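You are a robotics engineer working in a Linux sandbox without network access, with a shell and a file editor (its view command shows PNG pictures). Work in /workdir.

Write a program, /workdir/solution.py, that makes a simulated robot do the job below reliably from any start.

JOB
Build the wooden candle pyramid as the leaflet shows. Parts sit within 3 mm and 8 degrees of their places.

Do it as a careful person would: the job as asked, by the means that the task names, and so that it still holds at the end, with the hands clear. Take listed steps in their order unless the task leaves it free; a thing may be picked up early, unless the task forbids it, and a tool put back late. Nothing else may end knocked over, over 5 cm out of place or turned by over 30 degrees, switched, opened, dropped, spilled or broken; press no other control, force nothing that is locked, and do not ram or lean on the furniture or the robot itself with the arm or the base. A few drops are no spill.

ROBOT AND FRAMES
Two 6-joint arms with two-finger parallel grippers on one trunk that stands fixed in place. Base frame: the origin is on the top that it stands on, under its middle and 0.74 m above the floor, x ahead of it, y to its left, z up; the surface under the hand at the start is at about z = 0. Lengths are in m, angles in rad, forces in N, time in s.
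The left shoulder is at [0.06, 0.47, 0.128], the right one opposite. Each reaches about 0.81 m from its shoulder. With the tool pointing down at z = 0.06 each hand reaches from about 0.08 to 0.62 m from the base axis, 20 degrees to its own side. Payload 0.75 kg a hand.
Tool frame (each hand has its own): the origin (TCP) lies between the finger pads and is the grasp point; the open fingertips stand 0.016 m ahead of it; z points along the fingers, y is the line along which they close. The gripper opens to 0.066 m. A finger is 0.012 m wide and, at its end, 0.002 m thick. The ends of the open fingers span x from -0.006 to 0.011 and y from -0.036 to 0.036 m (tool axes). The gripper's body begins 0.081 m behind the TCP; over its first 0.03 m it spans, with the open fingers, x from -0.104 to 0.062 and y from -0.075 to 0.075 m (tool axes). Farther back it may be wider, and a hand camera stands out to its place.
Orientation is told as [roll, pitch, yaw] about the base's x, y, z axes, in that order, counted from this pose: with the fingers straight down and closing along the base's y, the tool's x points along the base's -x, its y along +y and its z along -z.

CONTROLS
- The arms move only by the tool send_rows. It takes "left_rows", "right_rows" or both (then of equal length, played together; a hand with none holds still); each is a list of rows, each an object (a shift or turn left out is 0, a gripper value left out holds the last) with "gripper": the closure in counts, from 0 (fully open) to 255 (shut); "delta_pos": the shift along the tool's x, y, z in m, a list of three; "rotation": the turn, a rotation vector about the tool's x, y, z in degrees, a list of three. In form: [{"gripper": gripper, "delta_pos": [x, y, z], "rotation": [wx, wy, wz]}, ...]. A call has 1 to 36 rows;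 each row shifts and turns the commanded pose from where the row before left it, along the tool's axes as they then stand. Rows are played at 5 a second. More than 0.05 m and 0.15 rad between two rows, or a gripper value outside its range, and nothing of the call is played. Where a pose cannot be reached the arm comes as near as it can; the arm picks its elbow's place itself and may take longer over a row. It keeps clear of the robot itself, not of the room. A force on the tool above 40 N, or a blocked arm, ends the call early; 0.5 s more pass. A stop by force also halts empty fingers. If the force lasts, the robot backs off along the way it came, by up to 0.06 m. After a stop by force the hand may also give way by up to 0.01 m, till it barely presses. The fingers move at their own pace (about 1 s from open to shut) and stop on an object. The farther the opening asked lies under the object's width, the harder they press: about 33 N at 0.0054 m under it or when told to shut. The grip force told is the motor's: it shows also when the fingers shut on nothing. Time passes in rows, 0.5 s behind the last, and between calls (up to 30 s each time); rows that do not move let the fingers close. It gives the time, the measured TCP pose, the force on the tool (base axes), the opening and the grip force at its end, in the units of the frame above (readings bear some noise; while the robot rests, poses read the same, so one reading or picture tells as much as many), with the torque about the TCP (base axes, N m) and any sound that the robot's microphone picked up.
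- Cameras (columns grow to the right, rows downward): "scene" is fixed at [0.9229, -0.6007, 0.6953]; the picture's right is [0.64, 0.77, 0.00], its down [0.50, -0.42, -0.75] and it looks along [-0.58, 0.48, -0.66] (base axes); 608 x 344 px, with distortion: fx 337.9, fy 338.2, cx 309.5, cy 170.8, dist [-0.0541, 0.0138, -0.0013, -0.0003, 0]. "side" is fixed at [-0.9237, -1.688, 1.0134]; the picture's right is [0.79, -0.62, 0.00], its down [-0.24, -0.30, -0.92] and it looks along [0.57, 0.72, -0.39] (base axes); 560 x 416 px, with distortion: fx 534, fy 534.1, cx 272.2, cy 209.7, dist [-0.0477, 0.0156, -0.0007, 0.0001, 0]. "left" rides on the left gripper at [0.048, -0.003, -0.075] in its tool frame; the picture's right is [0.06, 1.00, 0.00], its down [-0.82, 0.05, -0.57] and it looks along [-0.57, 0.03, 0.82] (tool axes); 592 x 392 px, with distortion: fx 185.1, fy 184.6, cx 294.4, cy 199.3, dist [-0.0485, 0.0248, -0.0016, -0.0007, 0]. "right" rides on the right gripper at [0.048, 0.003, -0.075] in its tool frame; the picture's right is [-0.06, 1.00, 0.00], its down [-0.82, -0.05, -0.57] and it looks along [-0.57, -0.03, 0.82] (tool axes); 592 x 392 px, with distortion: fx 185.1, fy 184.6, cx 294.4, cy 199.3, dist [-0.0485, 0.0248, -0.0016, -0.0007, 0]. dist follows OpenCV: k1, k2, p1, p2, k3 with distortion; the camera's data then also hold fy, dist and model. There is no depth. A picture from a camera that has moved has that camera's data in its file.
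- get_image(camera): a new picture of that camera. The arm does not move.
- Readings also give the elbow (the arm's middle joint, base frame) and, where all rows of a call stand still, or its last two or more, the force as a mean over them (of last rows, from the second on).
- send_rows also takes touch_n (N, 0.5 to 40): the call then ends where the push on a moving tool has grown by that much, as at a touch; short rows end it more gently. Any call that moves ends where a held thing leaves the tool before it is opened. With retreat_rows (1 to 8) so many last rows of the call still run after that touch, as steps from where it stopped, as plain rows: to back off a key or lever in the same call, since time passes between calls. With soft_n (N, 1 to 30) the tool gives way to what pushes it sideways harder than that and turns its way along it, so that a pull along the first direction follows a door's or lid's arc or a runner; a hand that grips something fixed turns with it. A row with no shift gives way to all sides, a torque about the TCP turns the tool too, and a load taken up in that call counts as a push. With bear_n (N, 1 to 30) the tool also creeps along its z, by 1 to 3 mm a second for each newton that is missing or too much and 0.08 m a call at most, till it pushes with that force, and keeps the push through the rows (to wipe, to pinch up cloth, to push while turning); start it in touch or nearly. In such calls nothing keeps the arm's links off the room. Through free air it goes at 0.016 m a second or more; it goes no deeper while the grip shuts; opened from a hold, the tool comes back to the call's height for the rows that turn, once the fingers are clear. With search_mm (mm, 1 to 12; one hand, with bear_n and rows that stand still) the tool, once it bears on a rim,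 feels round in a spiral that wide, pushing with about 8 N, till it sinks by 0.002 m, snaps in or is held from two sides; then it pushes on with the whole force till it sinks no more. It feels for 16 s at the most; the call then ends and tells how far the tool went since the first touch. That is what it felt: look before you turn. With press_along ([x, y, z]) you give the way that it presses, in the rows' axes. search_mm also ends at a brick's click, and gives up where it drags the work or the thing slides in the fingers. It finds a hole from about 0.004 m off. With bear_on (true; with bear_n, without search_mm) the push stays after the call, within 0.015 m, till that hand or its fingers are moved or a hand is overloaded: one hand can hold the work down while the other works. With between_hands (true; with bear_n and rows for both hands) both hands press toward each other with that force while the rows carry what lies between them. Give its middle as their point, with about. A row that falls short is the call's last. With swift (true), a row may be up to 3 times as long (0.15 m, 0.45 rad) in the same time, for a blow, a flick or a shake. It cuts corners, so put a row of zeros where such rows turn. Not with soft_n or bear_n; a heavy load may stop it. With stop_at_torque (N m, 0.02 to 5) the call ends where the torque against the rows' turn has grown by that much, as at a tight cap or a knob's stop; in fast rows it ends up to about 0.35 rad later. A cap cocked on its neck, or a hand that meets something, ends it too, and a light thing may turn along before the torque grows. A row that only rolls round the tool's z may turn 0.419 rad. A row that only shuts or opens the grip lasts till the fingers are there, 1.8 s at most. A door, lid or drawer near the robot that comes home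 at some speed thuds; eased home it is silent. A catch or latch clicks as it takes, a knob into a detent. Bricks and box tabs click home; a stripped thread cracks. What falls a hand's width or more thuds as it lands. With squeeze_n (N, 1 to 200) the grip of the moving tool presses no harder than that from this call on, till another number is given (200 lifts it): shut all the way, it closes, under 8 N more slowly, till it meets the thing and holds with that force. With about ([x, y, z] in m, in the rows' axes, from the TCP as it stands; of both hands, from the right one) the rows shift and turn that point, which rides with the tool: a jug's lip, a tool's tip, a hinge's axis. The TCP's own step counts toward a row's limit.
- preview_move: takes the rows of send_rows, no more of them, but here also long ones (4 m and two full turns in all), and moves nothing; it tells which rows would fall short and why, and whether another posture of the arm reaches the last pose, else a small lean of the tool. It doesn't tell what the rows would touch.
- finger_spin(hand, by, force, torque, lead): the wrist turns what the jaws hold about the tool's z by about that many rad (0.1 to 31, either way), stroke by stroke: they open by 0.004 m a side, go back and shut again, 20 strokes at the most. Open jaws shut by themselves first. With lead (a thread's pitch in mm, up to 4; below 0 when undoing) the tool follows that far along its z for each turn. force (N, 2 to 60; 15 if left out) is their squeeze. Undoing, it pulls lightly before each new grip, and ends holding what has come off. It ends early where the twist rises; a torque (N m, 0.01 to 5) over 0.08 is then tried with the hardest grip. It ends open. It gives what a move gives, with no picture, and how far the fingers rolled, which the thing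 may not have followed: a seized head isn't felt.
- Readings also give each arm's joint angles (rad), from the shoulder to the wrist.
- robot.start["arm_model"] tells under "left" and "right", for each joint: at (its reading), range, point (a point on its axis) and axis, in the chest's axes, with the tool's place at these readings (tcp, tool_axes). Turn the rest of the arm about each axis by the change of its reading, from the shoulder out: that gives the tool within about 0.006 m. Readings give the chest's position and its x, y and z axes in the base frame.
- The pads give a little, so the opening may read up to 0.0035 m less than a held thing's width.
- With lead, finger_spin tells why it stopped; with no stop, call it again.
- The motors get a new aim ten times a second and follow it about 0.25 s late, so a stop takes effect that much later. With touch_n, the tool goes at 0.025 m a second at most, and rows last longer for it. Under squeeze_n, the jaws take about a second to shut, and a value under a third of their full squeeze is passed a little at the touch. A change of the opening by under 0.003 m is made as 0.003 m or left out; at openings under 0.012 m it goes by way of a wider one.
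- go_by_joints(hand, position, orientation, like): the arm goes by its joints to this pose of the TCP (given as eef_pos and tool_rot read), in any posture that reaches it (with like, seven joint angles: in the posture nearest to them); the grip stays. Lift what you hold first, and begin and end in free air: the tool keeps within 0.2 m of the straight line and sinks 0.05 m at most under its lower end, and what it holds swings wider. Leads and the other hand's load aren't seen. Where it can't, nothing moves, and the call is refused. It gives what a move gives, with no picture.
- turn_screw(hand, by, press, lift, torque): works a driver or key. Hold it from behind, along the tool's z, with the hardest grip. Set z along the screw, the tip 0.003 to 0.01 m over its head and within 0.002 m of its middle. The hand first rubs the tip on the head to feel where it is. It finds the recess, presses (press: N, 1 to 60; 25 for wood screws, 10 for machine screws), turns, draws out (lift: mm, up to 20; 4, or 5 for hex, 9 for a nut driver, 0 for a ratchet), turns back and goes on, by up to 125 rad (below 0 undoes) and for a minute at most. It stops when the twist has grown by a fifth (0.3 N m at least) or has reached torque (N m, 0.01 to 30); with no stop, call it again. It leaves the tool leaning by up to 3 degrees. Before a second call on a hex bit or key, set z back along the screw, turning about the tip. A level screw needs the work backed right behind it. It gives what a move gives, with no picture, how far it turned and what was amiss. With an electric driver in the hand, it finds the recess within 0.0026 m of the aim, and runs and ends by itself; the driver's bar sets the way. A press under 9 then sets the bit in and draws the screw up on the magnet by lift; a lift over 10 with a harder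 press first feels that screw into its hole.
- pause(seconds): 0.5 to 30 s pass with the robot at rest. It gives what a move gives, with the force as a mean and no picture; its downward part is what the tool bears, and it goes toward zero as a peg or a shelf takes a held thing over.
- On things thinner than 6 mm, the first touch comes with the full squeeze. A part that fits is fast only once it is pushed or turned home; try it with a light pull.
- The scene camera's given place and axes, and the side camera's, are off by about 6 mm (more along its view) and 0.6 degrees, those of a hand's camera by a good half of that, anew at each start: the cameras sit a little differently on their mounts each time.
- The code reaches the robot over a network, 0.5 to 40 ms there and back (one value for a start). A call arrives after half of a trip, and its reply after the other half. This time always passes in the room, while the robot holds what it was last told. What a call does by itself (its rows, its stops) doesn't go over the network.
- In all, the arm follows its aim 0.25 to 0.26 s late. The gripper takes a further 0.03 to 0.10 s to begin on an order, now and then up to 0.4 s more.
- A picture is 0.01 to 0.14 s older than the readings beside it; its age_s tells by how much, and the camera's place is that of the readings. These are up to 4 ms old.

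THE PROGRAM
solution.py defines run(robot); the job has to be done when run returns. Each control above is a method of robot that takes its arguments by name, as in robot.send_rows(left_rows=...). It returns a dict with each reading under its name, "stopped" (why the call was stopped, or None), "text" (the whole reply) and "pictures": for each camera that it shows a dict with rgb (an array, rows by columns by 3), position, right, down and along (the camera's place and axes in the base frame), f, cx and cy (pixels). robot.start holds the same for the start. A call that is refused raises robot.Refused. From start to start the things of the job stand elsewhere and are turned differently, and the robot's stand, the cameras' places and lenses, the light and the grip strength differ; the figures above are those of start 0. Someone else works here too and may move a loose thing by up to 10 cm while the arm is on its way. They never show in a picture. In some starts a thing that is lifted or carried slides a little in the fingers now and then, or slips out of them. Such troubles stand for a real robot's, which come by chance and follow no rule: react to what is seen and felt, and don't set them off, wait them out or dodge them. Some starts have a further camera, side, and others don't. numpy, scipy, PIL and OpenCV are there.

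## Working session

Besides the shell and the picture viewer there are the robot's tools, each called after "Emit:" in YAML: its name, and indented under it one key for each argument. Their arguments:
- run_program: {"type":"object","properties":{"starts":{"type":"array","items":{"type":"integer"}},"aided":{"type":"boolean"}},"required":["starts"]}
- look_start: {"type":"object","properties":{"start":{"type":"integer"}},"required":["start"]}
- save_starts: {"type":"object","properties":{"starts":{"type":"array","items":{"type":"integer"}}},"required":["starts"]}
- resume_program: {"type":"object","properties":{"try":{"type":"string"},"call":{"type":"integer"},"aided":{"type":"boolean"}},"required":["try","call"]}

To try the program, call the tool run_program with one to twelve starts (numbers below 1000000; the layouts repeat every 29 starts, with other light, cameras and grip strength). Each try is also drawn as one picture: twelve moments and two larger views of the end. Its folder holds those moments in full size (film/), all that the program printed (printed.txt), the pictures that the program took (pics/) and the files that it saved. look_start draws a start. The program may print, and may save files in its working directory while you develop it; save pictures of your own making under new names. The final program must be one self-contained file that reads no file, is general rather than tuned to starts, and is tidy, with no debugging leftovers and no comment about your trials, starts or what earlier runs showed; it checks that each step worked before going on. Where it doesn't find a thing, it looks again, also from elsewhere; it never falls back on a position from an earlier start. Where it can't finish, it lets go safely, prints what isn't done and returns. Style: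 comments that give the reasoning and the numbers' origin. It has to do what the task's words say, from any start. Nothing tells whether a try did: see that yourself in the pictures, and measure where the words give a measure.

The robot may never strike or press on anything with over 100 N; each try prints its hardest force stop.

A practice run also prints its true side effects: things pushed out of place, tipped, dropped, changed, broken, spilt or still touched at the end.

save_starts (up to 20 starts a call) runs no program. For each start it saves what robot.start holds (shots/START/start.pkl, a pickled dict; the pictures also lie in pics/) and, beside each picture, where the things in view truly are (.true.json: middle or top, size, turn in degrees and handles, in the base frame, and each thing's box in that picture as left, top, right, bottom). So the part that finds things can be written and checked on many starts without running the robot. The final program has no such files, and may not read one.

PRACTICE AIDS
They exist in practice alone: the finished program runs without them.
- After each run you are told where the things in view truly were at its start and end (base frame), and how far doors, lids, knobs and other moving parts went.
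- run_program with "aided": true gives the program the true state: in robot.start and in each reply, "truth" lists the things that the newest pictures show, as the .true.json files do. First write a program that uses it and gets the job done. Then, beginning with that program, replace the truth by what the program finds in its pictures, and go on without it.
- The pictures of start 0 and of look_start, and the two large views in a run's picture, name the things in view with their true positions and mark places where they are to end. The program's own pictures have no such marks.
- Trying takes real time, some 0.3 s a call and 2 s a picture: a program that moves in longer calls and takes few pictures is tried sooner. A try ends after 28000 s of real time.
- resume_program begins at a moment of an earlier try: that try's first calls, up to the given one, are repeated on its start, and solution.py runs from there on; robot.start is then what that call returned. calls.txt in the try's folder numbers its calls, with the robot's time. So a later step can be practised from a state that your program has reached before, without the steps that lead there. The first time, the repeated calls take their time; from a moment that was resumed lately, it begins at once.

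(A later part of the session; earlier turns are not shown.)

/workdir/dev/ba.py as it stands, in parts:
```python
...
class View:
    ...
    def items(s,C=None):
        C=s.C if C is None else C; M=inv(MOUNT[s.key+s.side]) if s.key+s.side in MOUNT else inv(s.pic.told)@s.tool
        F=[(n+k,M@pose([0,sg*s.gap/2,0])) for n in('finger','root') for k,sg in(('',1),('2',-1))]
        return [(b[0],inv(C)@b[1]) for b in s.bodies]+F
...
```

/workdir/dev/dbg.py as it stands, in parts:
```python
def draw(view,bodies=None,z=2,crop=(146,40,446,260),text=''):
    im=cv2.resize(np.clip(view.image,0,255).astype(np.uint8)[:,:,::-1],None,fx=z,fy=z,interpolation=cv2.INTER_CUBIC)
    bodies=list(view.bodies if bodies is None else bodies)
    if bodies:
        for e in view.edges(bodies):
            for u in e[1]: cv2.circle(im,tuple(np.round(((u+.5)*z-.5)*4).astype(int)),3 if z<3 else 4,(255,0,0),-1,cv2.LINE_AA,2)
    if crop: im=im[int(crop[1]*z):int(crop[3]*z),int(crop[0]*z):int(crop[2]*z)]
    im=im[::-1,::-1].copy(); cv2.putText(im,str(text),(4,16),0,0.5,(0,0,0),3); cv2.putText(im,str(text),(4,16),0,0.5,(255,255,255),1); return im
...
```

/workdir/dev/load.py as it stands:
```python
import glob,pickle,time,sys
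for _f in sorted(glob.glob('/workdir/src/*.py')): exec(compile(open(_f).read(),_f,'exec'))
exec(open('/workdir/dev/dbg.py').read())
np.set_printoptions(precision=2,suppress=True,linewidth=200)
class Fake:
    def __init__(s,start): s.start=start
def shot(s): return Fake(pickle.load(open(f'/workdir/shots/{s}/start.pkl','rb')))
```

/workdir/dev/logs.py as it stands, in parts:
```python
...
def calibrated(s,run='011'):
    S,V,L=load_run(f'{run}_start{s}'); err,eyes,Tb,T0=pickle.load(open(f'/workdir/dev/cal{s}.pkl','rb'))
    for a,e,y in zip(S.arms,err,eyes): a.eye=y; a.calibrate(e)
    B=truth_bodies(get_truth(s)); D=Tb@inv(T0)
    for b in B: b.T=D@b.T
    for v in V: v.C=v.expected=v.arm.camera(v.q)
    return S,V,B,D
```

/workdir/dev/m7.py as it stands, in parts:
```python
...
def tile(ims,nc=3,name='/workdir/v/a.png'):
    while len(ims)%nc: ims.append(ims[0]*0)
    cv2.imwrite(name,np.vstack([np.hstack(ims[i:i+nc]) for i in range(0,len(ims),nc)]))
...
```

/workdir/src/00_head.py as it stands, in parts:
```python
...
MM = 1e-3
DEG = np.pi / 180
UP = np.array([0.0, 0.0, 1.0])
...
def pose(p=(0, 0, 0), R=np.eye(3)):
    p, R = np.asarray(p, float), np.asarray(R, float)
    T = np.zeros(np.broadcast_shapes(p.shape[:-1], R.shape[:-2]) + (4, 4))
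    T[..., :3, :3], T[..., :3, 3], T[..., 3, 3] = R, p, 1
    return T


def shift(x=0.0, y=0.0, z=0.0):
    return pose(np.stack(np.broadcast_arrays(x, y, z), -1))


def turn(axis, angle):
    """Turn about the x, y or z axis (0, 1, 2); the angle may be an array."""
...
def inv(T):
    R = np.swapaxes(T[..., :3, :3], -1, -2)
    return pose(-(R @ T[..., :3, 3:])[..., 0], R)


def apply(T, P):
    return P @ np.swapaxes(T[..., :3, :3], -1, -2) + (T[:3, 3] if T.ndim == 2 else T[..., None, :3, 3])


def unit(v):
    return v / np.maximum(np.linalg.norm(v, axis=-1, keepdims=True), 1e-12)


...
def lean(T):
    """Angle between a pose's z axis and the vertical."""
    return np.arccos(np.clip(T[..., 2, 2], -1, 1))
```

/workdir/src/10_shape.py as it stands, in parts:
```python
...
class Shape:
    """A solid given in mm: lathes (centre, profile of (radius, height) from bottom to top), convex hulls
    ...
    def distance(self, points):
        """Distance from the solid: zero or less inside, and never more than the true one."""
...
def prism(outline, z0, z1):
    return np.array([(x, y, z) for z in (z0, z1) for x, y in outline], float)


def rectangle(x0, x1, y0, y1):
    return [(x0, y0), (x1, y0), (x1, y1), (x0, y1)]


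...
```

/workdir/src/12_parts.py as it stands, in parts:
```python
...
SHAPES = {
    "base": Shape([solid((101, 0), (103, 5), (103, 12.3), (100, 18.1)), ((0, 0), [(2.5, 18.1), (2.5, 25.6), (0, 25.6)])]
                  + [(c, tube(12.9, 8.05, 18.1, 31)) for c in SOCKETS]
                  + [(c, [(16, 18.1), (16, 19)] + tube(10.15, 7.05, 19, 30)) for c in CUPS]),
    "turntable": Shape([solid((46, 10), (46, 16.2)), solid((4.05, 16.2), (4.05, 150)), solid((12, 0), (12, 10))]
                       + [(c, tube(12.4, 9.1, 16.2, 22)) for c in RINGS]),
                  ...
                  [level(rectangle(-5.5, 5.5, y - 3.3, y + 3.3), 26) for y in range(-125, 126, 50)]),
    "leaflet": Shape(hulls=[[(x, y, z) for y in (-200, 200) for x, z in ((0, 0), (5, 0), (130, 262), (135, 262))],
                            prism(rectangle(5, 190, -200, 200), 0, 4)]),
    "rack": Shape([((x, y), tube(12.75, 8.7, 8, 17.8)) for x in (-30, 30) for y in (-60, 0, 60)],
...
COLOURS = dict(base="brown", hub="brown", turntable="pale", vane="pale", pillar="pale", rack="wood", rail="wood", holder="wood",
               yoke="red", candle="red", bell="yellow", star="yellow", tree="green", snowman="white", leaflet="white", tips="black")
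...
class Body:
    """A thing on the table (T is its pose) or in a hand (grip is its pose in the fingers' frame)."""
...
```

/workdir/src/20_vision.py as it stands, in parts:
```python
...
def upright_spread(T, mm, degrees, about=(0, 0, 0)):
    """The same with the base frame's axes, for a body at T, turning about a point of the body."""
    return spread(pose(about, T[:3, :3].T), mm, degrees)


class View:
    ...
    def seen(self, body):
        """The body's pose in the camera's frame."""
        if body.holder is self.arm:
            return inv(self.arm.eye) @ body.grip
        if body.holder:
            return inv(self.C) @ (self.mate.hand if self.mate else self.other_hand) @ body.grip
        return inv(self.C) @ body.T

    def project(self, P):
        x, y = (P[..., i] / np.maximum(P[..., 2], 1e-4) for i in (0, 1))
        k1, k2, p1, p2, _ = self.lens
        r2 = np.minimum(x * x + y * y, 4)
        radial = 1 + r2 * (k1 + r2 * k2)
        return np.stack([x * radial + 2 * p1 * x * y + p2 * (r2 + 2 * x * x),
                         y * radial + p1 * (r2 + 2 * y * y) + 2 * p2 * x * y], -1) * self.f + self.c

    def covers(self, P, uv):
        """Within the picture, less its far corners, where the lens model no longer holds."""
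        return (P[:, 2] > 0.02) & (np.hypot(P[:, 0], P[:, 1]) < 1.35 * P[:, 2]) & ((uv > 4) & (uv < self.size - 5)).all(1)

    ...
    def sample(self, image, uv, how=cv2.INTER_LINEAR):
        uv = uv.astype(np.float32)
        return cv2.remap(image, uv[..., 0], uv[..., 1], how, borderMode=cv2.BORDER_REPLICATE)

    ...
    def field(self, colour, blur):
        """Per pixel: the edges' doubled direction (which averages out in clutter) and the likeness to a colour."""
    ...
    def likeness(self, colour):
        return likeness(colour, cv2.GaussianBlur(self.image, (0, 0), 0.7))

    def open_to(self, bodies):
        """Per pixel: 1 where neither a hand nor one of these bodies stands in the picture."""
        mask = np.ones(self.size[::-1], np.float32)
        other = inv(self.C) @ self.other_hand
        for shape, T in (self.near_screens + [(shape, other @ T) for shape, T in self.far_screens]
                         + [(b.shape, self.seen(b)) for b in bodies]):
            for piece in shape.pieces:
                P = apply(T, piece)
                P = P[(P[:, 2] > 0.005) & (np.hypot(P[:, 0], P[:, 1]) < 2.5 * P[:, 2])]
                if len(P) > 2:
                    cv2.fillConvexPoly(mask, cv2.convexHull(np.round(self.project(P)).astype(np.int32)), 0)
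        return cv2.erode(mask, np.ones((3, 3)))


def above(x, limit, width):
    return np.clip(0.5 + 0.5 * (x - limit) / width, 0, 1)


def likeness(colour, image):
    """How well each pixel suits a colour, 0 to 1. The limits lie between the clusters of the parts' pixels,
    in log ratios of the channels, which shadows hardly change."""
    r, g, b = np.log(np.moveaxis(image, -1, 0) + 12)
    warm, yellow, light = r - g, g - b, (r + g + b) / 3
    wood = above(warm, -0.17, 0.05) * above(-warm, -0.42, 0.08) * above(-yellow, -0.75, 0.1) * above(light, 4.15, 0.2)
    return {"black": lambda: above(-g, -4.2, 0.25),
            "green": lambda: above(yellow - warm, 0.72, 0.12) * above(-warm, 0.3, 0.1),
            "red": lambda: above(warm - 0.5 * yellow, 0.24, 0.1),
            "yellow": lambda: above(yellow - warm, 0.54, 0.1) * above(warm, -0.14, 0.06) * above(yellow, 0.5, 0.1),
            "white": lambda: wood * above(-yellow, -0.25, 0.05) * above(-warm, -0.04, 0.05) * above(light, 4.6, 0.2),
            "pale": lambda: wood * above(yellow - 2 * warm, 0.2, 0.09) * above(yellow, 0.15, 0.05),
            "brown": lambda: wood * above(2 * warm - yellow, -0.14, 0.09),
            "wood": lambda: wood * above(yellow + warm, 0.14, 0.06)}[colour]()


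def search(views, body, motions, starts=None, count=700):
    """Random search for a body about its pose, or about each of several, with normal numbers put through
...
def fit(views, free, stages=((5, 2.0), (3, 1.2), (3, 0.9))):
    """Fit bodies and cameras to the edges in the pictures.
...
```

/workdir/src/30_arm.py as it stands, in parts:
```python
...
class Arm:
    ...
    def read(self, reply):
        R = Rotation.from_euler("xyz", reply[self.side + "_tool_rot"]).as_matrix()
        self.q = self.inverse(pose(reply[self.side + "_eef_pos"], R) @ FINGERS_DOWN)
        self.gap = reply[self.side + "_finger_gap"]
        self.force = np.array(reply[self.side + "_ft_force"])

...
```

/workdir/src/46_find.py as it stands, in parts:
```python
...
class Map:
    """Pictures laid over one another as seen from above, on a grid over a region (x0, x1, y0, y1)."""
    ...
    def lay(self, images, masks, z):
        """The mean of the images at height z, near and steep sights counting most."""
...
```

View /workdir/v/a.png

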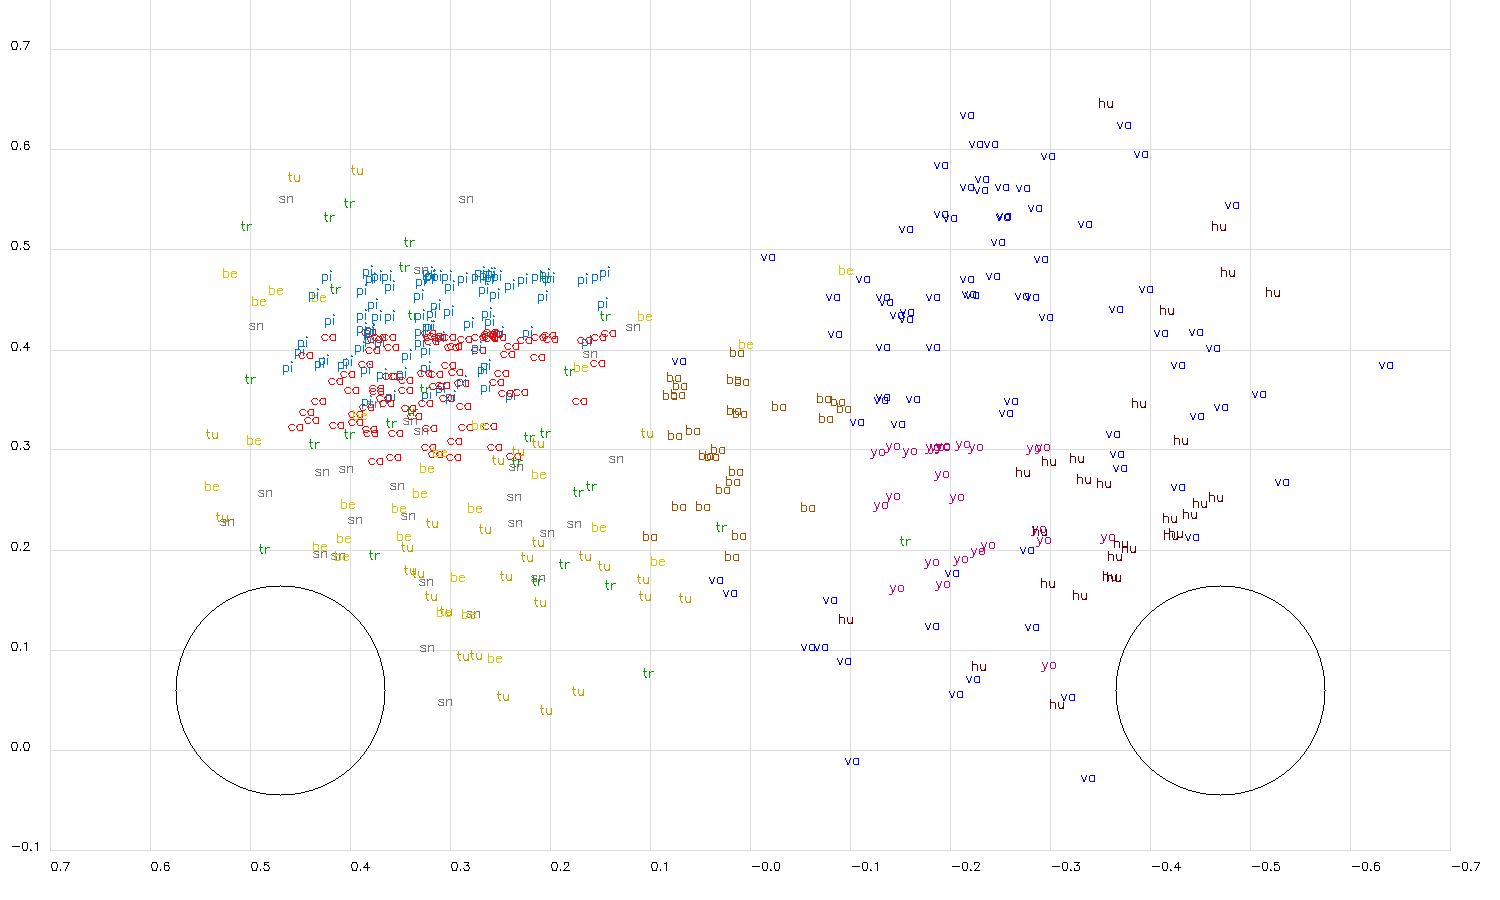

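```bash
cd /workdir; cat > /tmp/e2.py <<'E'
exec(open('/workdir/dev/logs.py').read())
ims=[]
for s in (4,6,2):
    im=cv2.imread(f'/workdir/shots/{s}/pics/000_scene.png'); ims.append(im)
    S,V,B,D=calibrated(s)
    for side in(0,1):
        c=[v for v in V if v.arm is S.arms[side] and v.tag=='survey']
        v=c[5+side]
        ims.append(draw(v,[],1,None))
tile(ims,3)
E
python3 /tmp/e2.py; ls shots/4/pics
```

```text
000_left.json
000_left.png
000_left.true.json
000_right.json
000_right.png
000_right.true.json
000_scene.json
000_scene.png
000_scene.true.json
000_side.json
000_side.png
000_side.true.json
```

View /workdir/v/a.png

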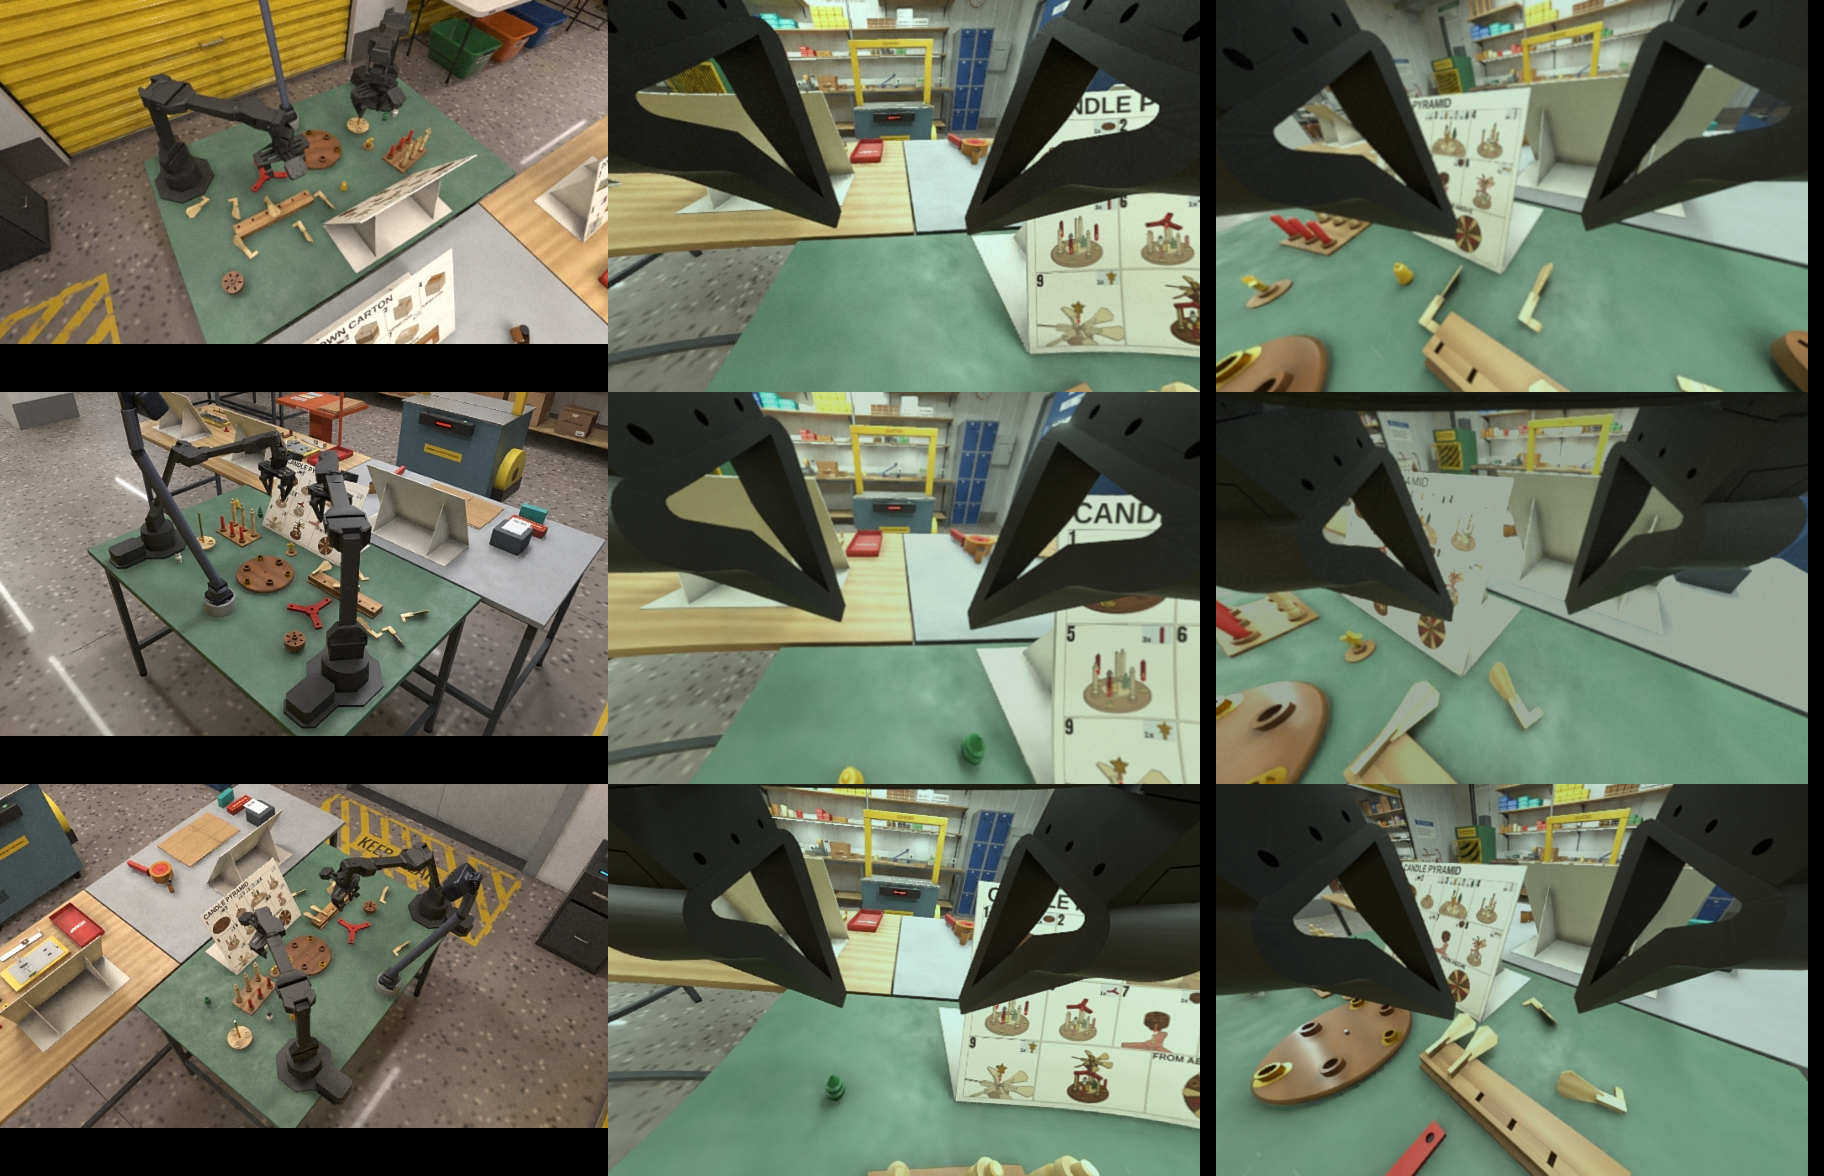

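```bash
cd /workdir; cat > /tmp/e3.py <<'E'
exec(open('/workdir/dev/logs.py').read())
from scipy.optimize import minimize
def mk(w,tx,tz,pd): return Shape(hulls=[[(x, y, z) for y in (-w, w) for x, z in ((0, 0), (3, 0), (tx, tz), (tx+3, tz))], prism(rectangle(3, pd, -w, w), 0, 3)])
ims=[]
for s,x0,y0 in ((4,.484,.08),(6,.425,.08),(2,.5,0.05)):
    S,V,B,D=calibrated(s); V=[v for v in V if v.tag=='survey']
    b=Body('leaflet',shift(x0,y0))
    masks={v:v.open_to([]) for v in V}
    def cost(p,blur):
        w,tx,tz,pd,x,y,a=p; T=shift(x*MM,y*MM)@turn(2,a*DEG/4); tot=0;n=0
        segs=[((0,-w,0),(0,w,0)),((0,w,0),(tx,w,tz)),((0,-w,0),(tx,-w,tz)),((tx,-w,tz),(tx,w,tz)),((0,w,0),(pd,w,0)),((0,-w,0),(pd,-w,0)),((pd,w,0),(pd,w-40,0)),((pd,-w,0),(pd,-w+40,0))]
        P=np.vstack([np.linspace(a,b,40) for a,b in segs])*MM; t=np.repeat([unit(np.subtract(b,a).astype(float)) for a,b in segs],40,0)
        for v in V:
            Q=apply(inv(v.C)@T,P); uv=v.project(Q); ok=v.covers(Q,uv)
            d=unit(v.project(apply(inv(v.C)@T,P+t*1e-3))-uv); nrm=d[:,::-1]*[-1,1]
            f=v.sample(v.field('white',blur),uv[None])[0]; m=v.sample(masks[v],uv[None])[0]*ok
            tot+=(m*(f[:,0]*(nrm[:,0]**2-nrm[:,1]**2)+f[:,1]*2*nrm[:,0]*nrm[:,1])).sum()
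        return -tot
    best=None
    for k in range(6):
        p=np.array([210,120,265,190,x0*1000,y0*1000,0.])+np.random.default_rng(k).normal(size=7)*[5,15,15,15,10,15,5]
        for blur,st in((5.,15),(2.5,5),(1.,2)):
            r=minimize(cost,p,args=(blur,),method='Nelder-Mead',options=dict(initial_simplex=np.vstack([p,p+st*np.eye(7)]),maxfev=250)); p=r.x
        if best is None or r.fun<best[0]: best=(r.fun,p)
    p=best[1]; print(s,best); b.shape=mk(*p[:4]); b.T=shift(p[4]*MM,p[5]*MM)@turn(2,p[6]*DEG/4)
    for v in (V[5],V[6],V[-2]): ims.append(draw(v,[b],1,None))
tile(ims,3)
E
time python3 /tmp/e3.py
```

```text
4 (np.float64(-959.2953757493874), array([209.99, 144.09, 265.14, 197.49, 487.45,  82.75,  -0.27]))
6 (np.float64(-823.7085687249102), array([209.96, 144.77, 265.42, 200.34, 432.29,  76.07,  -1.33]))
2 (np.float64(-791.9855459357194), array([210.14, 143.67, 266.12, 214.92, 517.92, 133.96,  -1.84]))
real	0m33.809s
user	0m33.607s
sys	0m0.192s
```

```bash
cd /workdir; python3 - <<'E'
import re
p='src/12_parts.py'; s=open(p).read()
s=s.replace('''[[(x, y, z) for y in (-200, 200) for x, z in ((0, 0), (5, 0), (130, 262), (135, 262))],
                            prism(rectangle(5, 190, -200, 200), 0, 4)]''','''[[(x, y, z) for y in (-210, 210) for x, z in ((0, 0), (3, 0), (144, 265.5), (147, 265.5))],
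                            prism(rectangle(3, 200, -210, 210), 0, 3)]''')
open(p,'w').write(s)
E
cat > /tmp/e4.py <<'E'
exec(open('/workdir/dev/logs.py').read())
# stable resting poses from the convex hull and centre of mass
for kind in('vane','tree','snowman','bell','pillar','candle','star','hub','turntable','yoke'):
    sh=SHAPES[kind]; rng=np.random.default_rng(0); P=rng.uniform(sh.corners[0],sh.corners[-1],(200000,3)); com=P[sh.distance(P)<=0].mean(0)
    print(kind,'com',com*1e3,'vol cm3',(sh.distance(P)<=0).mean()*np.prod(sh.corners[-1]-sh.corners[0])*1e6)
    if kind!='vane': continue
    pts=np.vstack([sh.surface]); h=ConvexHull(pts); seen=[]
    for eq,sx in zip(h.equations,h.simplices):
        n=eq[:3]; foot=com-(com@n+eq[3])*n; a,b,c=pts[sx]; w=np.linalg.lstsq(np.c_[b-a,c-a],foot-a,rcond=None)[0]
        if w.min()>=0 and w.sum()<=1: print('  up',-n,'origin z',-eq[3]*1e3,'com h',-(com@n+eq[3])*1e3,w)
E
python3 /tmp/e4.py
```

```text
vane com [33.81  0.01  6.14] vol cm3 9.244925020890605
  up [-0.    0.71 -0.71] origin z 12.623308202620485 com h 8.288950057739862 [0.72 0.14]
  up [ 0.    0.22 -0.97] origin z 14.50596260827563 com h 8.521607943224721 [0.1  0.81]
  up [ 0.16 -0.98  0.09] origin z 4.581845015799882 com h 10.502253072667338 [0.16 0.47]
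  up [0.18 0.98 0.  ] origin z 4.678763875574853 com h 10.712436352299878 [0.08 0.47]
  up [-0.19 -0.68  0.71] origin z 14.360888152402925 com h 12.410018340163923 [0.55 0.39]
  up [ 1.  0. -0.] origin z 5.0 com h 38.81176842319093 [0.44 0.06]
tree com [nan nan nan] vol cm3 0.0
snowman com [nan nan nan] vol cm3 0.0
bell com [nan nan nan] vol cm3 0.0
pillar com [nan nan nan] vol cm3 0.0
candle com [nan nan nan] vol cm3 0.0
star com [-0.02 -0.01 30.37] vol cm3 2.460869147928282
hub com [nan nan nan] vol cm3 0.0
turntable com [nan nan nan] vol cm3 0.0
yoke com [0.03 0.11 5.75] vol cm3 53.519823790461565/tmp/e4.py:4: RuntimeWarning: Mean of empty slice.
  sh=SHAPES[kind]; rng=np.random.default_rng(0); P=rng.uniform(sh.corners[0],sh.corners[-1],(200000,3)); com=P[sh.distance(P)<=0].mean(0)
numpy/_core/_methods.py:136: RuntimeWarning: invalid value encountered in divide
  ret = um.true_divide(
```

```bash
cd /workdir; cat >> src/46_find.py <<'E'


TABLE = (-0.12, 0.72, -0.72, 0.64)  # the green top
PERIOD = dict(base=120, turntable=120, yoke=120, hub=60, rack=180, star=180, rail=360, vane=360, leaflet=360)  # symmetries, degrees
# Directions in a part that can point up when it lies on the table (faces of its convex hull under its centre of mass).
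SIDE = (1, 0, 0)
FALLEN = dict(vane=[(0.16, -0.98, 0.09), (0.18, 0.98, 0), (0, 0.22, -0.97), (0, 0.71, -0.71), (-0.19, -0.68, 0.71)],
              tree=[(0.97, 0, -0.25)], snowman=[(1, 0, -0.1)], bell=[(1, 0, -0.12)], pillar=[SIDE], candle=[SIDE],
              star=[(0, 1, 0)], hub=[(0, 0, -1), (0.6, 0, 0.8), SIDE, (0.4, 0, -0.9)], yoke=[(0, 0, -1)],
              turntable=[(0.28, 0, 0.96), (0.95, 0, -0.3)])


def resting(kind, up):
    """The pose in which a part lies on the table with this direction of its own pointing up."""
    R = Rotation.align_vectors([UP], [unit(np.array(up, float))])[0].as_matrix()
    middle = R @ SHAPES[kind].middle * (up[2] < 1)
    return pose((-middle[0], -middle[1], -(SHAPES[kind].surface @ R[2]).min()), R)


def stencil(points):
    """Per layer of 10 mm, the weights that compare a footprint with the 5 mm around it."""
    points = points[points[:, 2] < 55 * MM]
    half = int(np.abs(points[:, :2]).max() / Map.CELL) + 5
    layer = np.zeros((2 * half + 1, 2 * half + 1), np.uint8)
    i, j = np.round(points[:, :2] / Map.CELL).astype(int).T + half
    np.maximum.at(layer, (i, j), 1 + np.clip(points[:, 2] / (10 * MM), 0, 4).astype(np.uint8))
    layer = cv2.morphologyEx(layer, cv2.MORPH_CLOSE, np.ones((3, 3)))
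    near, wide = (cv2.dilate(layer, cv2.getStructuringElement(cv2.MORPH_ELLIPSE, (k, k))) for k in (3, 7))
    ring = wide * (near == 0)
    return {(10 * k - 5) * MM: ((layer == k) / np.count_nonzero(layer) - 0.8 * (ring == k) / np.count_nonzero(ring)).astype(np.float32)
            for k in np.unique(layer[layer > 0]).tolist()}


class Finder:
    """Finds things in a set of views: by colour and footprint in the map, then by their edges in the best views."""

    def __init__(self, views, region, known):
        self.views, self.map, self.known = views, Map(views, region), list(known)
        self.masks = [view.open_to(known) for view in views]
        self.likeness = {}

    def accept(self, body):
        self.known.append(body)
        self.masks = [mask * view.open_to([body], hands=False) for mask, view in zip(self.masks, self.views)]

    def peaks(self, kind, rests, count):
        colour, layers = COLOURS[kind], {}
        if colour not in self.likeness:
            self.likeness[colour] = [view.likeness(colour).astype(np.float16) for view in self.views]
        step = min(15, np.degrees(6 * MM / SHAPES[kind].radius))
        poses = [turn(2, a * DEG) @ rest for rest in rests for a in np.arange(0, 360 if lean(rest) > 0.1 else PERIOD.get(kind, 1), step)]
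        best, which = np.full(self.map.x.shape, -1.0, np.float32), np.zeros(self.map.x.shape, int)
        for k, T in enumerate(poses):
            score = 0
            for z, weights in stencil(apply(T, SHAPES[kind].surface)).items():
                if z not in layers:
                    layers[z] = self.map.lay(self.likeness[colour], self.masks, z)
                score = score + cv2.filter2D(layers[z], -1, weights, borderType=cv2.BORDER_CONSTANT)
            which[score > best], best = k, np.maximum(best, score)
        found = []
        for _ in range(count):
            at = np.unravel_index(best.argmax(), best.shape)
            found.append((best[at], shift(self.map.x[at], self.map.y[at]) @ poses[which[at]]))
            best[np.hypot(self.map.x - self.map.x[at], self.map.y - self.map.y[at]) < 25 * MM] = -1
        return found

    def best_views(self, body, count=5):
        """The views that show most of the body, nearest first."""
        worth = []
        for view, mask in zip(self.views, self.masks):
            P = apply(view.seen(body), body.shape.skin[::1 + len(body.shape.skin) // 40])
            uv = view.project(P)
            worth.append((view.covers(P, uv) * view.sample(mask, uv[None])[0]).mean() ** 2 / np.linalg.norm(P.mean(0)))
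        return [self.views[k] for k in np.argsort(worth)[::-1][:count] if worth[k] > 0.3]
E
python3 - <<'E'
p='/workdir/src/20_vision.py'; s=open(p).read()
old=s[s.index("    def open_to(self, bodies):"):s.index("            for piece in shape.pieces:")]
new='''    def open_to(self, bodies, hands=True):
        """Per pixel: 1 where neither a hand nor one of these bodies stands in the picture."""
        mask = np.ones(self.size[::-1], np.uint8)
        other = inv(self.C) @ self.other_hand
        screens = self.near_screens + [(shape, other @ T) for shape, T in self.far_screens]
        for shape, T in screens * hands + [(b.shape, self.seen(b)) for b in bodies]:
'''
s=s.replace(old,new); open(p,'w').write(s)
E
cat > /tmp/e5.py <<'E'
exec(open('/workdir/dev/logs.py').read())
for s in (1,2,3,4,5,6,7,12):
    S,V,B,D=calibrated(s); t=time.time(); F=Finder(V,TABLE,[]); print('start',s)
    for kind in('base','rack','rail','turntable','yoke','hub','holder','tree','bell','snowman'):
        t=time.time(); pk=F.peaks(kind,[np.eye(4)],3); tb=[b for b in B if b.kind==kind]
        print(f'  {kind:9s}',' '.join('%.2f(%s)'%(sc,'%.0f'%(np.linalg.norm(T[:2,3]-tb[0].T[:2,3])*1e3) if tb else '%.0f,%.0f'%tuple(T[:2,3]*1e3)) for sc,T in pk),'%.1fs'%(time.time()-t))
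        b=tb[0] if tb else Body(kind,pk[0][1]); F.accept(b)
        if kind=='rack':
            for b in B:
                if b.kind in('pillar','candle'): F.accept(b)
E
python3 /tmp/e5.py
```

```text
start 1
  base      0.84(2) 0.53(23) 0.49(27) 2.6s
  rack      0.74(2) 0.53(26) 0.51(25) 0.8s
  rail      0.60(358,-203) 0.52(358,-175) 0.52(358,-230) 2.1s
  turntable 0.83(1) 0.38(638) 0.37(26) 1.0s
  yoke      0.83(1) 0.38(26) 0.38(27) 0.5s
  hub       0.62(1) 0.38(648) 0.33(526) 0.2s
  holder    0.73(430,232) 0.62(430,-275) 0.59(-45,-88) 0.1s
  tree      0.54(4) 0.01(39) 0.01(43) 0.2s
  bell      0.63(3) 0.55(1201) 0.52(1200) 0.2s
  snowman   0.56(916) 0.55(937) 0.54(950) 0.2s
start 2
  base      0.83(2) 0.51(23) 0.48(26) 2.4s
  rack      0.75(2) 0.53(26) 0.52(29) 0.8s
  rail      0.59(408,-203) 0.53(408,-230) 0.51(408,-175) 2.1s
  turntable 0.86(4) 0.39(21) 0.38(23) 1.0s
  yoke      0.77(4) 0.37(26) 0.36(30) 0.5s
  hub       0.80(3) 0.33(515) 0.33(391) 0.2s
  holder    0.75(403,235) 0.62(500,-270) 0.52(48,-220) 0.1s
  tree      0.56(1) 0.05(27) 0.02(37) 0.2s
  bell      0.61(2) 0.54(1019) 0.53(1012) 0.2s
  snowman   0.57(1085) 0.54(1108) 0.53(1082) 0.2s
start 3
  base      0.84(1) 0.52(25) 0.49(25) 2.4s
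  rack      0.73(2) 0.55(26) 0.51(644) 0.8s
  rail      0.55(408,-253) 0.49(408,-225) 0.48(408,-280) 2.1s
  turntable 0.76(1) 0.35(25) 0.35(25) 1.0s
  yoke      0.81(2) 0.37(27) 0.36(23) 0.4s
  hub       0.80(3) 0.37(585) 0.34(436) 0.2s
  holder    0.73(355,177) 0.56(98,-180) 0.52(618,-368) 0.1s
  tree      0.56(2) 0.01(47) 0.01(44) 0.2s
  bell      0.54(1) 0.53(780) 0.50(770) 0.2s
  snowman   0.58(1055) 0.53(1143) 0.52(1076) 0.2s
start 4
  base      0.85(1) 0.52(26) 0.51(27) 2.4s
  rack      0.72(1) 0.50(31) 0.49(25) 0.8s
  rail      0.55(365,-248) 0.49(363,-220) 0.49(365,-275) 2.1s
  turntable 0.79(1) 0.34(25) 0.34(27) 1.0s
  yoke      0.82(3) 0.38(25) 0.37(24) 0.5s
  hub       0.80(2) 0.38(562) 0.33(415) 0.2s
  holder    0.77(283,222) 0.53(223,-485) 0.50(700,617) 0.1s
  tree      0.67(3) 0.06(30) 0.02(34) 0.2s
  bell      0.53(681) 0.51(703) 0.50(733) 0.2s
  snowman   0.62(831) 0.56(1123) 0.51(1147) 0.2s
start 5
  base      0.84(1) 0.52(25) 0.50(25) 2.3s
  rack      0.76(2) 0.54(615) 0.53(28) 0.7s
  rail      0.53(413,-338) 0.46(413,-365) 0.45(438,-338) 2.0s
  turntable 0.74(3) 0.39(619) 0.39(459) 1.0s
  yoke      0.79(1) 0.37(25) 0.37(26) 0.4s
  hub       0.71(2) 0.35(532) 0.33(419) 0.2s
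  holder    0.74(398,90) 0.58(580,-348) 0.44(-105,347) 0.1s
  tree      0.50(4) 0.09(38) 0.07(31) 0.2s
  bell      0.66(4) 0.55(1027) 0.51(1016) 0.2s
  snowman   0.63(1095) 0.59(1095) 0.58(297) 0.2s
start 6
  base      0.83(1) 0.52(24) 0.50(26) 2.4s
  rack      0.79(3) 0.56(30) 0.55(23) 0.8s
  rail      0.49(305,-250) 0.44(305,-278) 0.41(305,-223) 2.1s
  turntable 0.72(2) 0.50(511) 0.44(24) 1.1s
  yoke      0.69(2) 0.33(27) 0.33(23) 0.5s
  hub       0.84(1) 0.37(575) 0.36(483) 0.2s
  holder    0.76(373,52) 0.54(463,-190) 0.50(235,-390) 0.1s
  tree      0.61(3) 0.22(37) 0.02(43) 0.2s
  bell      0.62(2) 0.53(1205) 0.52(1161) 0.2s
  snowman   0.60(1048) 0.59(806) 0.56(1032) 0.2s
start 7
  base      0.84(1) 0.52(24) 0.50(26) 2.4s
  rack      0.78(1) 0.56(25) 0.56(25) 0.8s
  rail      0.56(313,-253) 0.49(313,-225) 0.49(313,-280) 2.1s
  turntable 0.77(1) 0.52(504) 0.47(554) 1.1s
  yoke      0.79(1) 0.37(27) 0.36(27) 0.5s
  hub       0.62(1) 0.38(540) 0.35(415) 0.2s
  holder    0.74(333,180) 0.49(558,-225) 0.48(393,-378) 0.1s
  tree      0.35(42) 0.30(4) 0.24(26) 0.2s
  bell      0.55(1110) 0.52(1145) 0.49(1103) 0.2s
  snowman   0.58(874) 0.54(686) 0.53(871) 0.2s
start 12
  base      0.84(0) 0.52(25) 0.50(26) 2.3s
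  rack      0.76(2) 0.54(28) 0.52(27) 0.8s
  rail      0.53(408,-345) 0.46(408,-318) 0.45(408,-373) 2.1s
  turntable 0.71(1) 0.31(25) 0.30(588) 1.0s
  yoke      0.74(2) 0.34(24) 0.34(27) 0.5s
  hub       0.76(1) 0.34(431) 0.33(439) 0.2s
  holder    0.69(448,107) 0.58(-100,225) 0.58(-100,330) 0.1s
  tree      0.59(5) 0.07(37) 0.03(40) 0.2s
  bell      0.55(1) 0.52(877) 0.52(871) 0.2s
  snowman   0.64(1031) 0.58(503) 0.57(1056) 0.2s
```

```bash
cd /workdir; python3 - <<'E'
p='/workdir/src/20_vision.py'; s=open(p).read()
s=s.replace('''    return {"black": lambda: above(-g, -4.2, 0.25),
''','''    return {"black": lambda: above(-g, -4.2, 0.25),
            "table": lambda: above(-warm, 0.17, 0.05) * above(yellow, 0.08, 0.04),
''')
open(p,'w').write(s)
p='/workdir/src/46_find.py'; s=open(p).read()
s=s.replace('''        self.likeness = {}

''','''        self.likeness = {}

    def table(self):
        """The corners of the green top."""
        green = self.map.lay([view.likeness("table") for view in self.views], self.masks, 0.0) > 0.6
        green = cv2.morphologyEx(green.astype(np.uint8), cv2.MORPH_OPEN, np.ones((9, 9)))
        cells = np.argwhere(green).astype(np.float32)
        return cv2.boxPoints(cv2.minAreaRect(cells)) * Map.CELL + self.map.corner

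    def keep_within(self, corners):
        """Leave out what lies beyond the table's edge."""
        for k, view in enumerate(self.views):
            rim = np.vstack([np.linspace(a, b, 60) for a, b in zip(corners, np.roll(corners, 1, 0))])

''',1) if False else s.replace('''        self.likeness = {}

''','''        self.likeness = {}
        green = self.map.lay([view.likeness("table") for view in views], self.masks, 0.0) > 0.6
        cells = np.argwhere(cv2.morphologyEx(green.astype(np.uint8), cv2.MORPH_OPEN, np.ones((9, 9))))
        top = np.zeros(green.shape, np.uint8)
        if len(cells):
            cv2.fillConvexPoly(top, np.round(cv2.boxPoints(cv2.minAreaRect(cells[:, ::-1].astype(np.float32)))).astype(np.int32), 1)
        self.on_table = cv2.erode(top, np.ones((9, 9))) > 0

''',1)
s=s.replace('''        found = []
        for _ in range(count):''','''        found, best[~self.on_table] = [], -1
        for _ in range(count):''')
s+='''
    def verify(self, kind, T, loose=(5, 6), seeds=None):
        """Fit a part near T. Returns how well it suits the pictures (about 1 if it is there, 0.5 if not) and the body."""
        body = Body(kind, T)
        views = self.best_views(body)
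        mm, degrees = loose
        flat = np.array([1, 1, 0.2]), np.array([0.1, 0.1, 1 if kind in PERIOD else 0.1])
        give = upright_spread(T, mm * (flat[0] if lean(T) < 0.1 else 1), degrees * (flat[1] if lean(T) < 0.1 else 1), body.shape.middle)
        for view in views:
            view.bodies, view.C = self.known, view.expected
        if not views:
            return 0.0, 0.0, body
        score = search(views, body, give, seeds, 300)[0][0]
        share, count = fit(views, {body: give})[body]
        return score, share, body
'''
open(p,'w').write(s)
E
cat > /tmp/e5.py <<'E'
exec(open('/workdir/dev/logs.py').read())
for s in (1,2,3,4,5,6,7,12):
    S,V,B,D=calibrated(s); t=time.time(); F=Finder(V,TABLE,[]); print('start',s)
    for kind in('base','rack','rail','leaflet','turntable','yoke','hub','holder','tree','bell','snowman'):
        t=time.time(); tb=[b for b in B if b.kind==kind]
        pk=F.peaks(kind,[np.eye(4)],3)
        R=[(sc,*F.verify(kind,T)) for sc,T in pk]
        print(f'  {kind:9s}',' '.join('%.2f/%.2f/%.2f(%s)'%(sc,a,sh,'%.0f'%(np.linalg.norm(b.T[:2,3]-tb[0].T[:2,3])*1e3) if tb else '%.0f,%.0f'%tuple(b.T[:2,3]*1e3)) for sc,a,sh,b in R),'%.1fs'%(time.time()-t))
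        b=max(R,key=lambda r:r[1]+r[2])[3]; F.accept(b)
        if kind=='rack':
            for b in B:
                if b.kind in('pillar','candle'): F.accept(b)
E
python3 /tmp/e5.py
```

```text
start 1
  base      0.84/0.85/0.58(0) 0.53/0.33/0.10(9) 0.49/0.31/0.16(14) 3.1s
  rack      0.74/0.87/0.58(1) 0.53/0.41/0.24(23) 0.51/0.45/0.32(7) 1.2s
  rail      0.60/1.17/0.74(358,-202) 0.52/0.92/0.54(358,-182) 0.52/1.02/0.53(358,-222) 2.5s
  leaflet   0.20/1.29/0.83(475,182) 0.20/0.59/0.31(678,181) 0.19/0.74/0.53(476,194) 9.7s
  turntable 0.83/0.83/0.55(1) 0.37/0.47/0.29(8) 0.36/0.29/0.10(641) 1.2s
  yoke      0.83/1.18/0.65(0) 0.38/0.50/0.20(12) 0.38/0.64/0.64(0) 0.9s
  hub       0.62/0.84/0.64(1) 0.29/0.27/0.14(21) 0.29/0.30/0.21(4) 0.5s
  holder    0.73/0.90/0.51(429,233) 0.62/0.27/0.14(434,-274) 0.59/0.30/0.20(-42,-89) 0.4s
  tree      0.54/0.89/0.53(1) 0.01/0.03/0.06(37) 0.01/0.01/0.07(37) 0.6s
  bell      0.64/0.78/0.64(2) 0.35/0.00/0.00(356) 0.05/0.15/0.18(354) 0.6s
  snowman   0.51/0.10/0.16(658) 0.39/0.37/0.14(328) 0.32/0.29/0.13(308) 0.4s
start 2
  base      0.83/0.84/0.59(0) 0.51/0.37/0.15(3) 0.48/0.30/0.14(14) 3.0s
  rack      0.75/0.90/0.63(3) 0.53/0.47/0.37(6) 0.52/0.40/0.33(6) 1.3s
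  rail      0.59/1.14/0.74(407,-202) 0.53/0.91/0.54(408,-226) 0.51/0.86/0.52(407,-182) 2.6s
  leaflet   0.21/1.22/0.82(515,134) 0.20/0.59/0.34(715,127) 0.20/0.89/0.59(517,117) 9.8s
  turntable 0.86/1.01/0.78(4) 0.39/0.45/0.27(6) 0.38/0.52/0.37(3) 1.2s
  yoke      0.77/1.20/0.66(1) 0.37/0.49/0.22(9) 0.36/0.45/0.21(13) 0.9s
  hub       0.80/0.89/0.70(3) 0.25/0.61/0.70(3) 0.23/0.39/0.19(5) 0.5s
  holder    0.75/0.90/0.60(402,235) 0.62/0.40/0.12(502,-269) 0.52/0.31/0.18(49,-221) 0.4s
  tree      0.56/1.00/0.69(4) 0.05/0.12/0.12(11) 0.02/0.07/0.09(20) 0.5s
  bell      0.61/0.95/0.69(2) 0.37/0.00/0.00(230) 0.04/0.10/0.18(237) 0.4s
  snowman   0.36/0.24/0.25(445) 0.35/0.21/0.11(1048) 0.34/0.14/0.13(436) 0.3s
start 3
  base      0.84/0.85/0.61(0) 0.52/0.31/0.07(11) 0.49/0.32/0.19(6) 3.0s
  rack      0.73/0.85/0.58(1) 0.55/0.47/0.34(10) 0.51/0.26/0.20(658) 1.3s
  rail      0.55/1.20/0.82(408,-253) 0.49/0.93/0.52(410,-234) 0.48/0.98/0.60(409,-267) 2.5s
  leaflet   0.20/1.34/0.86(511,84) 0.20/0.46/0.29(713,87) 0.19/0.92/0.55(512,98) 9.4s
  turntable 0.76/1.00/0.74(1) 0.35/0.50/0.56(1) 0.35/0.52/0.58(1) 1.1s
  yoke      0.81/1.22/0.68(1) 0.37/0.43/0.15(12) 0.36/0.68/0.32(9) 0.8s
  hub       0.81/0.79/0.69(3) 0.26/0.54/0.39(2) 0.21/0.33/0.14(19) 0.5s
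  holder    0.73/0.92/0.56(355,180) 0.56/0.38/0.15(95,-178) 0.52/0.53/0.16(619,-370) 0.4s
  tree      0.56/0.86/0.55(1) 0.01/-0.01/0.03(41) 0.01/0.05/0.07(40) 0.5s
  bell      0.54/1.00/0.66(1) 0.38/0.43/0.42(184) 0.12/0.36/0.23(6) 0.4s
  snowman   0.45/0.28/0.08(401) 0.41/0.25/0.08(325) 0.40/0.30/0.08(379) 0.4s
start 4
  base      0.85/0.89/0.56(0) 0.52/0.25/0.07(32) 0.51/0.33/0.16(14) 2.8s
  rack      0.72/0.98/0.62(1) 0.50/0.42/0.22(30) 0.49/0.59/0.45(2) 1.2s
  rail      0.55/1.08/0.68(363,-248) 0.49/0.90/0.48(363,-267) 0.49/0.84/0.51(364,-228) 2.7s
  leaflet   0.20/1.27/0.79(485,83) 0.19/0.74/0.46(683,85) 0.18/0.81/0.53(486,109) 9.4s
  turntable 0.79/1.09/0.73(0) 0.34/0.45/0.30(1) 0.34/0.47/0.29(6) 1.1s
  yoke      0.82/1.21/0.59(1) 0.38/0.46/0.16(10) 0.38/0.49/0.17(10) 0.8s
  hub       0.80/0.70/0.52(2) 0.26/0.25/0.15(14) 0.21/0.28/0.15(11) 0.5s
  holder    0.77/0.94/0.58(283,225) 0.53/0.43/0.15(218,-489) 0.40/0.34/0.15(258,-358) 0.3s
  tree      0.67/0.85/0.44(1) 0.06/0.35/0.26(10) 0.02/0.20/0.11(18) 0.5s
  bell      0.49/0.93/0.63(1) 0.32/0.42/0.42(243) 0.10/0.06/0.09(591) 0.4s
  snowman   0.47/0.08/0.26(851) 0.38/0.26/0.15(688) 0.38/0.31/0.19(464) 0.4s
start 5
  base      0.84/0.88/0.57(0) 0.52/0.36/0.12(5) 0.50/0.28/0.14(14) 2.9s
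  rack      0.76/0.88/0.53(1) 0.54/0.31/0.17(607) 0.53/0.48/0.23(23) 1.3s
  rail      0.53/1.09/0.70(413,-337) 0.46/0.87/0.53(412,-358) 0.45/1.00/0.63(436,-338) 2.4s
  leaflet   0.18/1.24/0.80(523,-21) 0.17/0.77/0.56(722,-27) 0.16/0.88/0.55(530,-33) 9.3s
  turntable 0.74/1.01/0.73(2) 0.40/0.06/0.08(613) 0.39/0.12/0.10(460) 1.2s
  yoke      0.79/1.25/0.66(1) 0.37/0.56/0.23(8) 0.37/0.46/0.18(15) 0.8s
  hub       0.72/0.90/0.70(2) 0.27/0.26/0.11(22) 0.26/0.43/0.27(3) 0.5s
  holder    0.74/0.93/0.53(397,90) 0.60/0.42/0.14(582,-344) 0.44/0.35/0.11(497,-209) 0.4s
  tree      0.51/1.05/0.68(2) 0.09/0.12/0.12(22) 0.07/0.13/0.12(18) 0.4s
  bell      0.66/0.92/0.65(2) 0.31/0.48/0.47(310) 0.19/0.10/0.13(980) 0.4s
  snowman   0.40/0.70/0.58(2) 0.37/0.13/0.09(982) 0.37/0.11/0.10(862) 0.4s
start 6
  base      0.83/0.81/0.55(0) 0.52/0.38/0.19(3) 0.50/0.31/0.13(13) 2.9s
  rack      0.79/0.85/0.50(2) 0.56/0.47/0.21(14) 0.55/0.47/0.30(5) 1.3s
  rail      0.49/1.03/0.58(305,-251) 0.44/0.82/0.47(307,-263) 0.41/0.76/0.37(303,-227) 2.5s
  leaflet   0.20/1.13/0.68(430,76) 0.19/0.74/0.45(628,74) 0.18/0.78/0.43(431,58) 9.5s
  turntable 0.72/0.89/0.51(2) 0.44/0.56/0.29(3) 0.42/0.46/0.53(1) 1.1s
  yoke      0.69/1.05/0.51(1) 0.33/0.41/0.15(12) 0.33/0.49/0.19(7) 0.8s
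  hub       0.84/0.88/0.57(2) 0.24/0.26/0.10(22) 0.23/0.29/0.13(7) 0.5s
  holder    0.76/1.00/0.56(373,53) 0.54/0.44/0.09(464,-190) 0.50/0.30/0.10(235,-389) 0.4s
  tree      0.61/0.94/0.53(2) 0.22/0.08/0.10(21) 0.02/0.22/0.24(82) 0.4s
  bell      0.62/0.70/0.49(3) 0.30/0.34/0.18(438) 0.25/0.40/0.47(4) 0.4s
  snowman   0.59/0.25/0.16(798) 0.52/0.31/0.10(487) 0.51/0.25/0.16(776) 0.3s
start 7
  base      0.84/0.83/0.55(0) 0.52/0.47/0.30(2) 0.50/0.30/0.16(3) 2.8s
  rack      0.78/0.81/0.54(0) 0.56/0.43/0.23(21) 0.56/0.53/0.40(2) 1.2s
  rail      0.56/0.89/0.57(314,-255) 0.49/0.65/0.40(313,-236) 0.49/0.71/0.47(313,-274) 2.4s
  leaflet   0.21/1.22/0.79(438,76) 0.20/0.64/0.43(638,76) 0.19/0.86/0.56(438,56) 9.0s
  turntable 0.77/0.95/0.71(1) 0.39/0.46/0.25(7) 0.38/0.47/0.52(0) 1.1s
  yoke      0.79/1.19/0.61(1) 0.37/0.53/0.18(11) 0.36/0.47/0.19(16) 0.8s
  hub       0.62/0.71/0.46(0) 0.30/0.27/0.14(23) 0.22/0.25/0.11(21) 0.5s
  holder    0.74/0.89/0.53(333,179) 0.49/0.38/0.13(560,-230) 0.49/0.23/0.10(394,-379) 0.4s
  tree      0.35/0.44/0.20(22) 0.30/0.84/0.51(1) 0.20/0.08/0.07(24) 0.4s
  bell      0.33/0.00/0.00(282) 0.20/0.00/0.00(50) 0.14/0.51/0.42(10) 0.2s
  snowman   0.54/0.23/0.13(692) 0.51/0.33/0.12(476) 0.49/0.29/0.07(520) 0.3s
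start 12
  base      0.84/0.82/0.63(0) 0.52/0.32/0.14(13) 0.50/0.37/0.17(11) 3.0s
  rack      0.76/0.81/0.54(1) 0.54/0.37/0.20(30) 0.52/0.41/0.22(22) 1.2s
  rail      0.53/1.09/0.71(406,-345) 0.46/0.87/0.51(407,-326) 0.45/0.80/0.51(408,-365) 2.5s
  leaflet   0.18/1.23/0.80(527,-12) 0.16/0.83/0.51(536,5) 0.16/0.87/0.56(529,-28) 9.1s
  turntable 0.71/0.98/0.77(1) 0.31/0.34/0.18(8) 0.30/0.32/0.19(3) 1.1s
  yoke      0.74/1.15/0.68(0) 0.34/0.51/0.21(9) 0.34/0.49/0.19(16) 0.8s
  hub       0.76/0.82/0.53(1) 0.28/0.26/0.11(23) 0.21/0.38/0.29(2) 0.5s
  holder    0.69/0.85/0.56(450,108) 0.52/0.38/0.14(224,-548) 0.45/0.34/0.14(120,-281) 0.3s
  tree      0.59/1.01/0.68(4) 0.07/0.24/0.17(25) 0.03/0.02/0.04(38) 0.4s
  bell      0.55/0.91/0.63(1) 0.34/0.00/0.00(242) 0.19/0.09/0.10(839) 0.4s
  snowman   0.40/0.25/0.16(188) 0.40/0.50/0.53(3) 0.39/0.22/0.17(216) 0.2s
```

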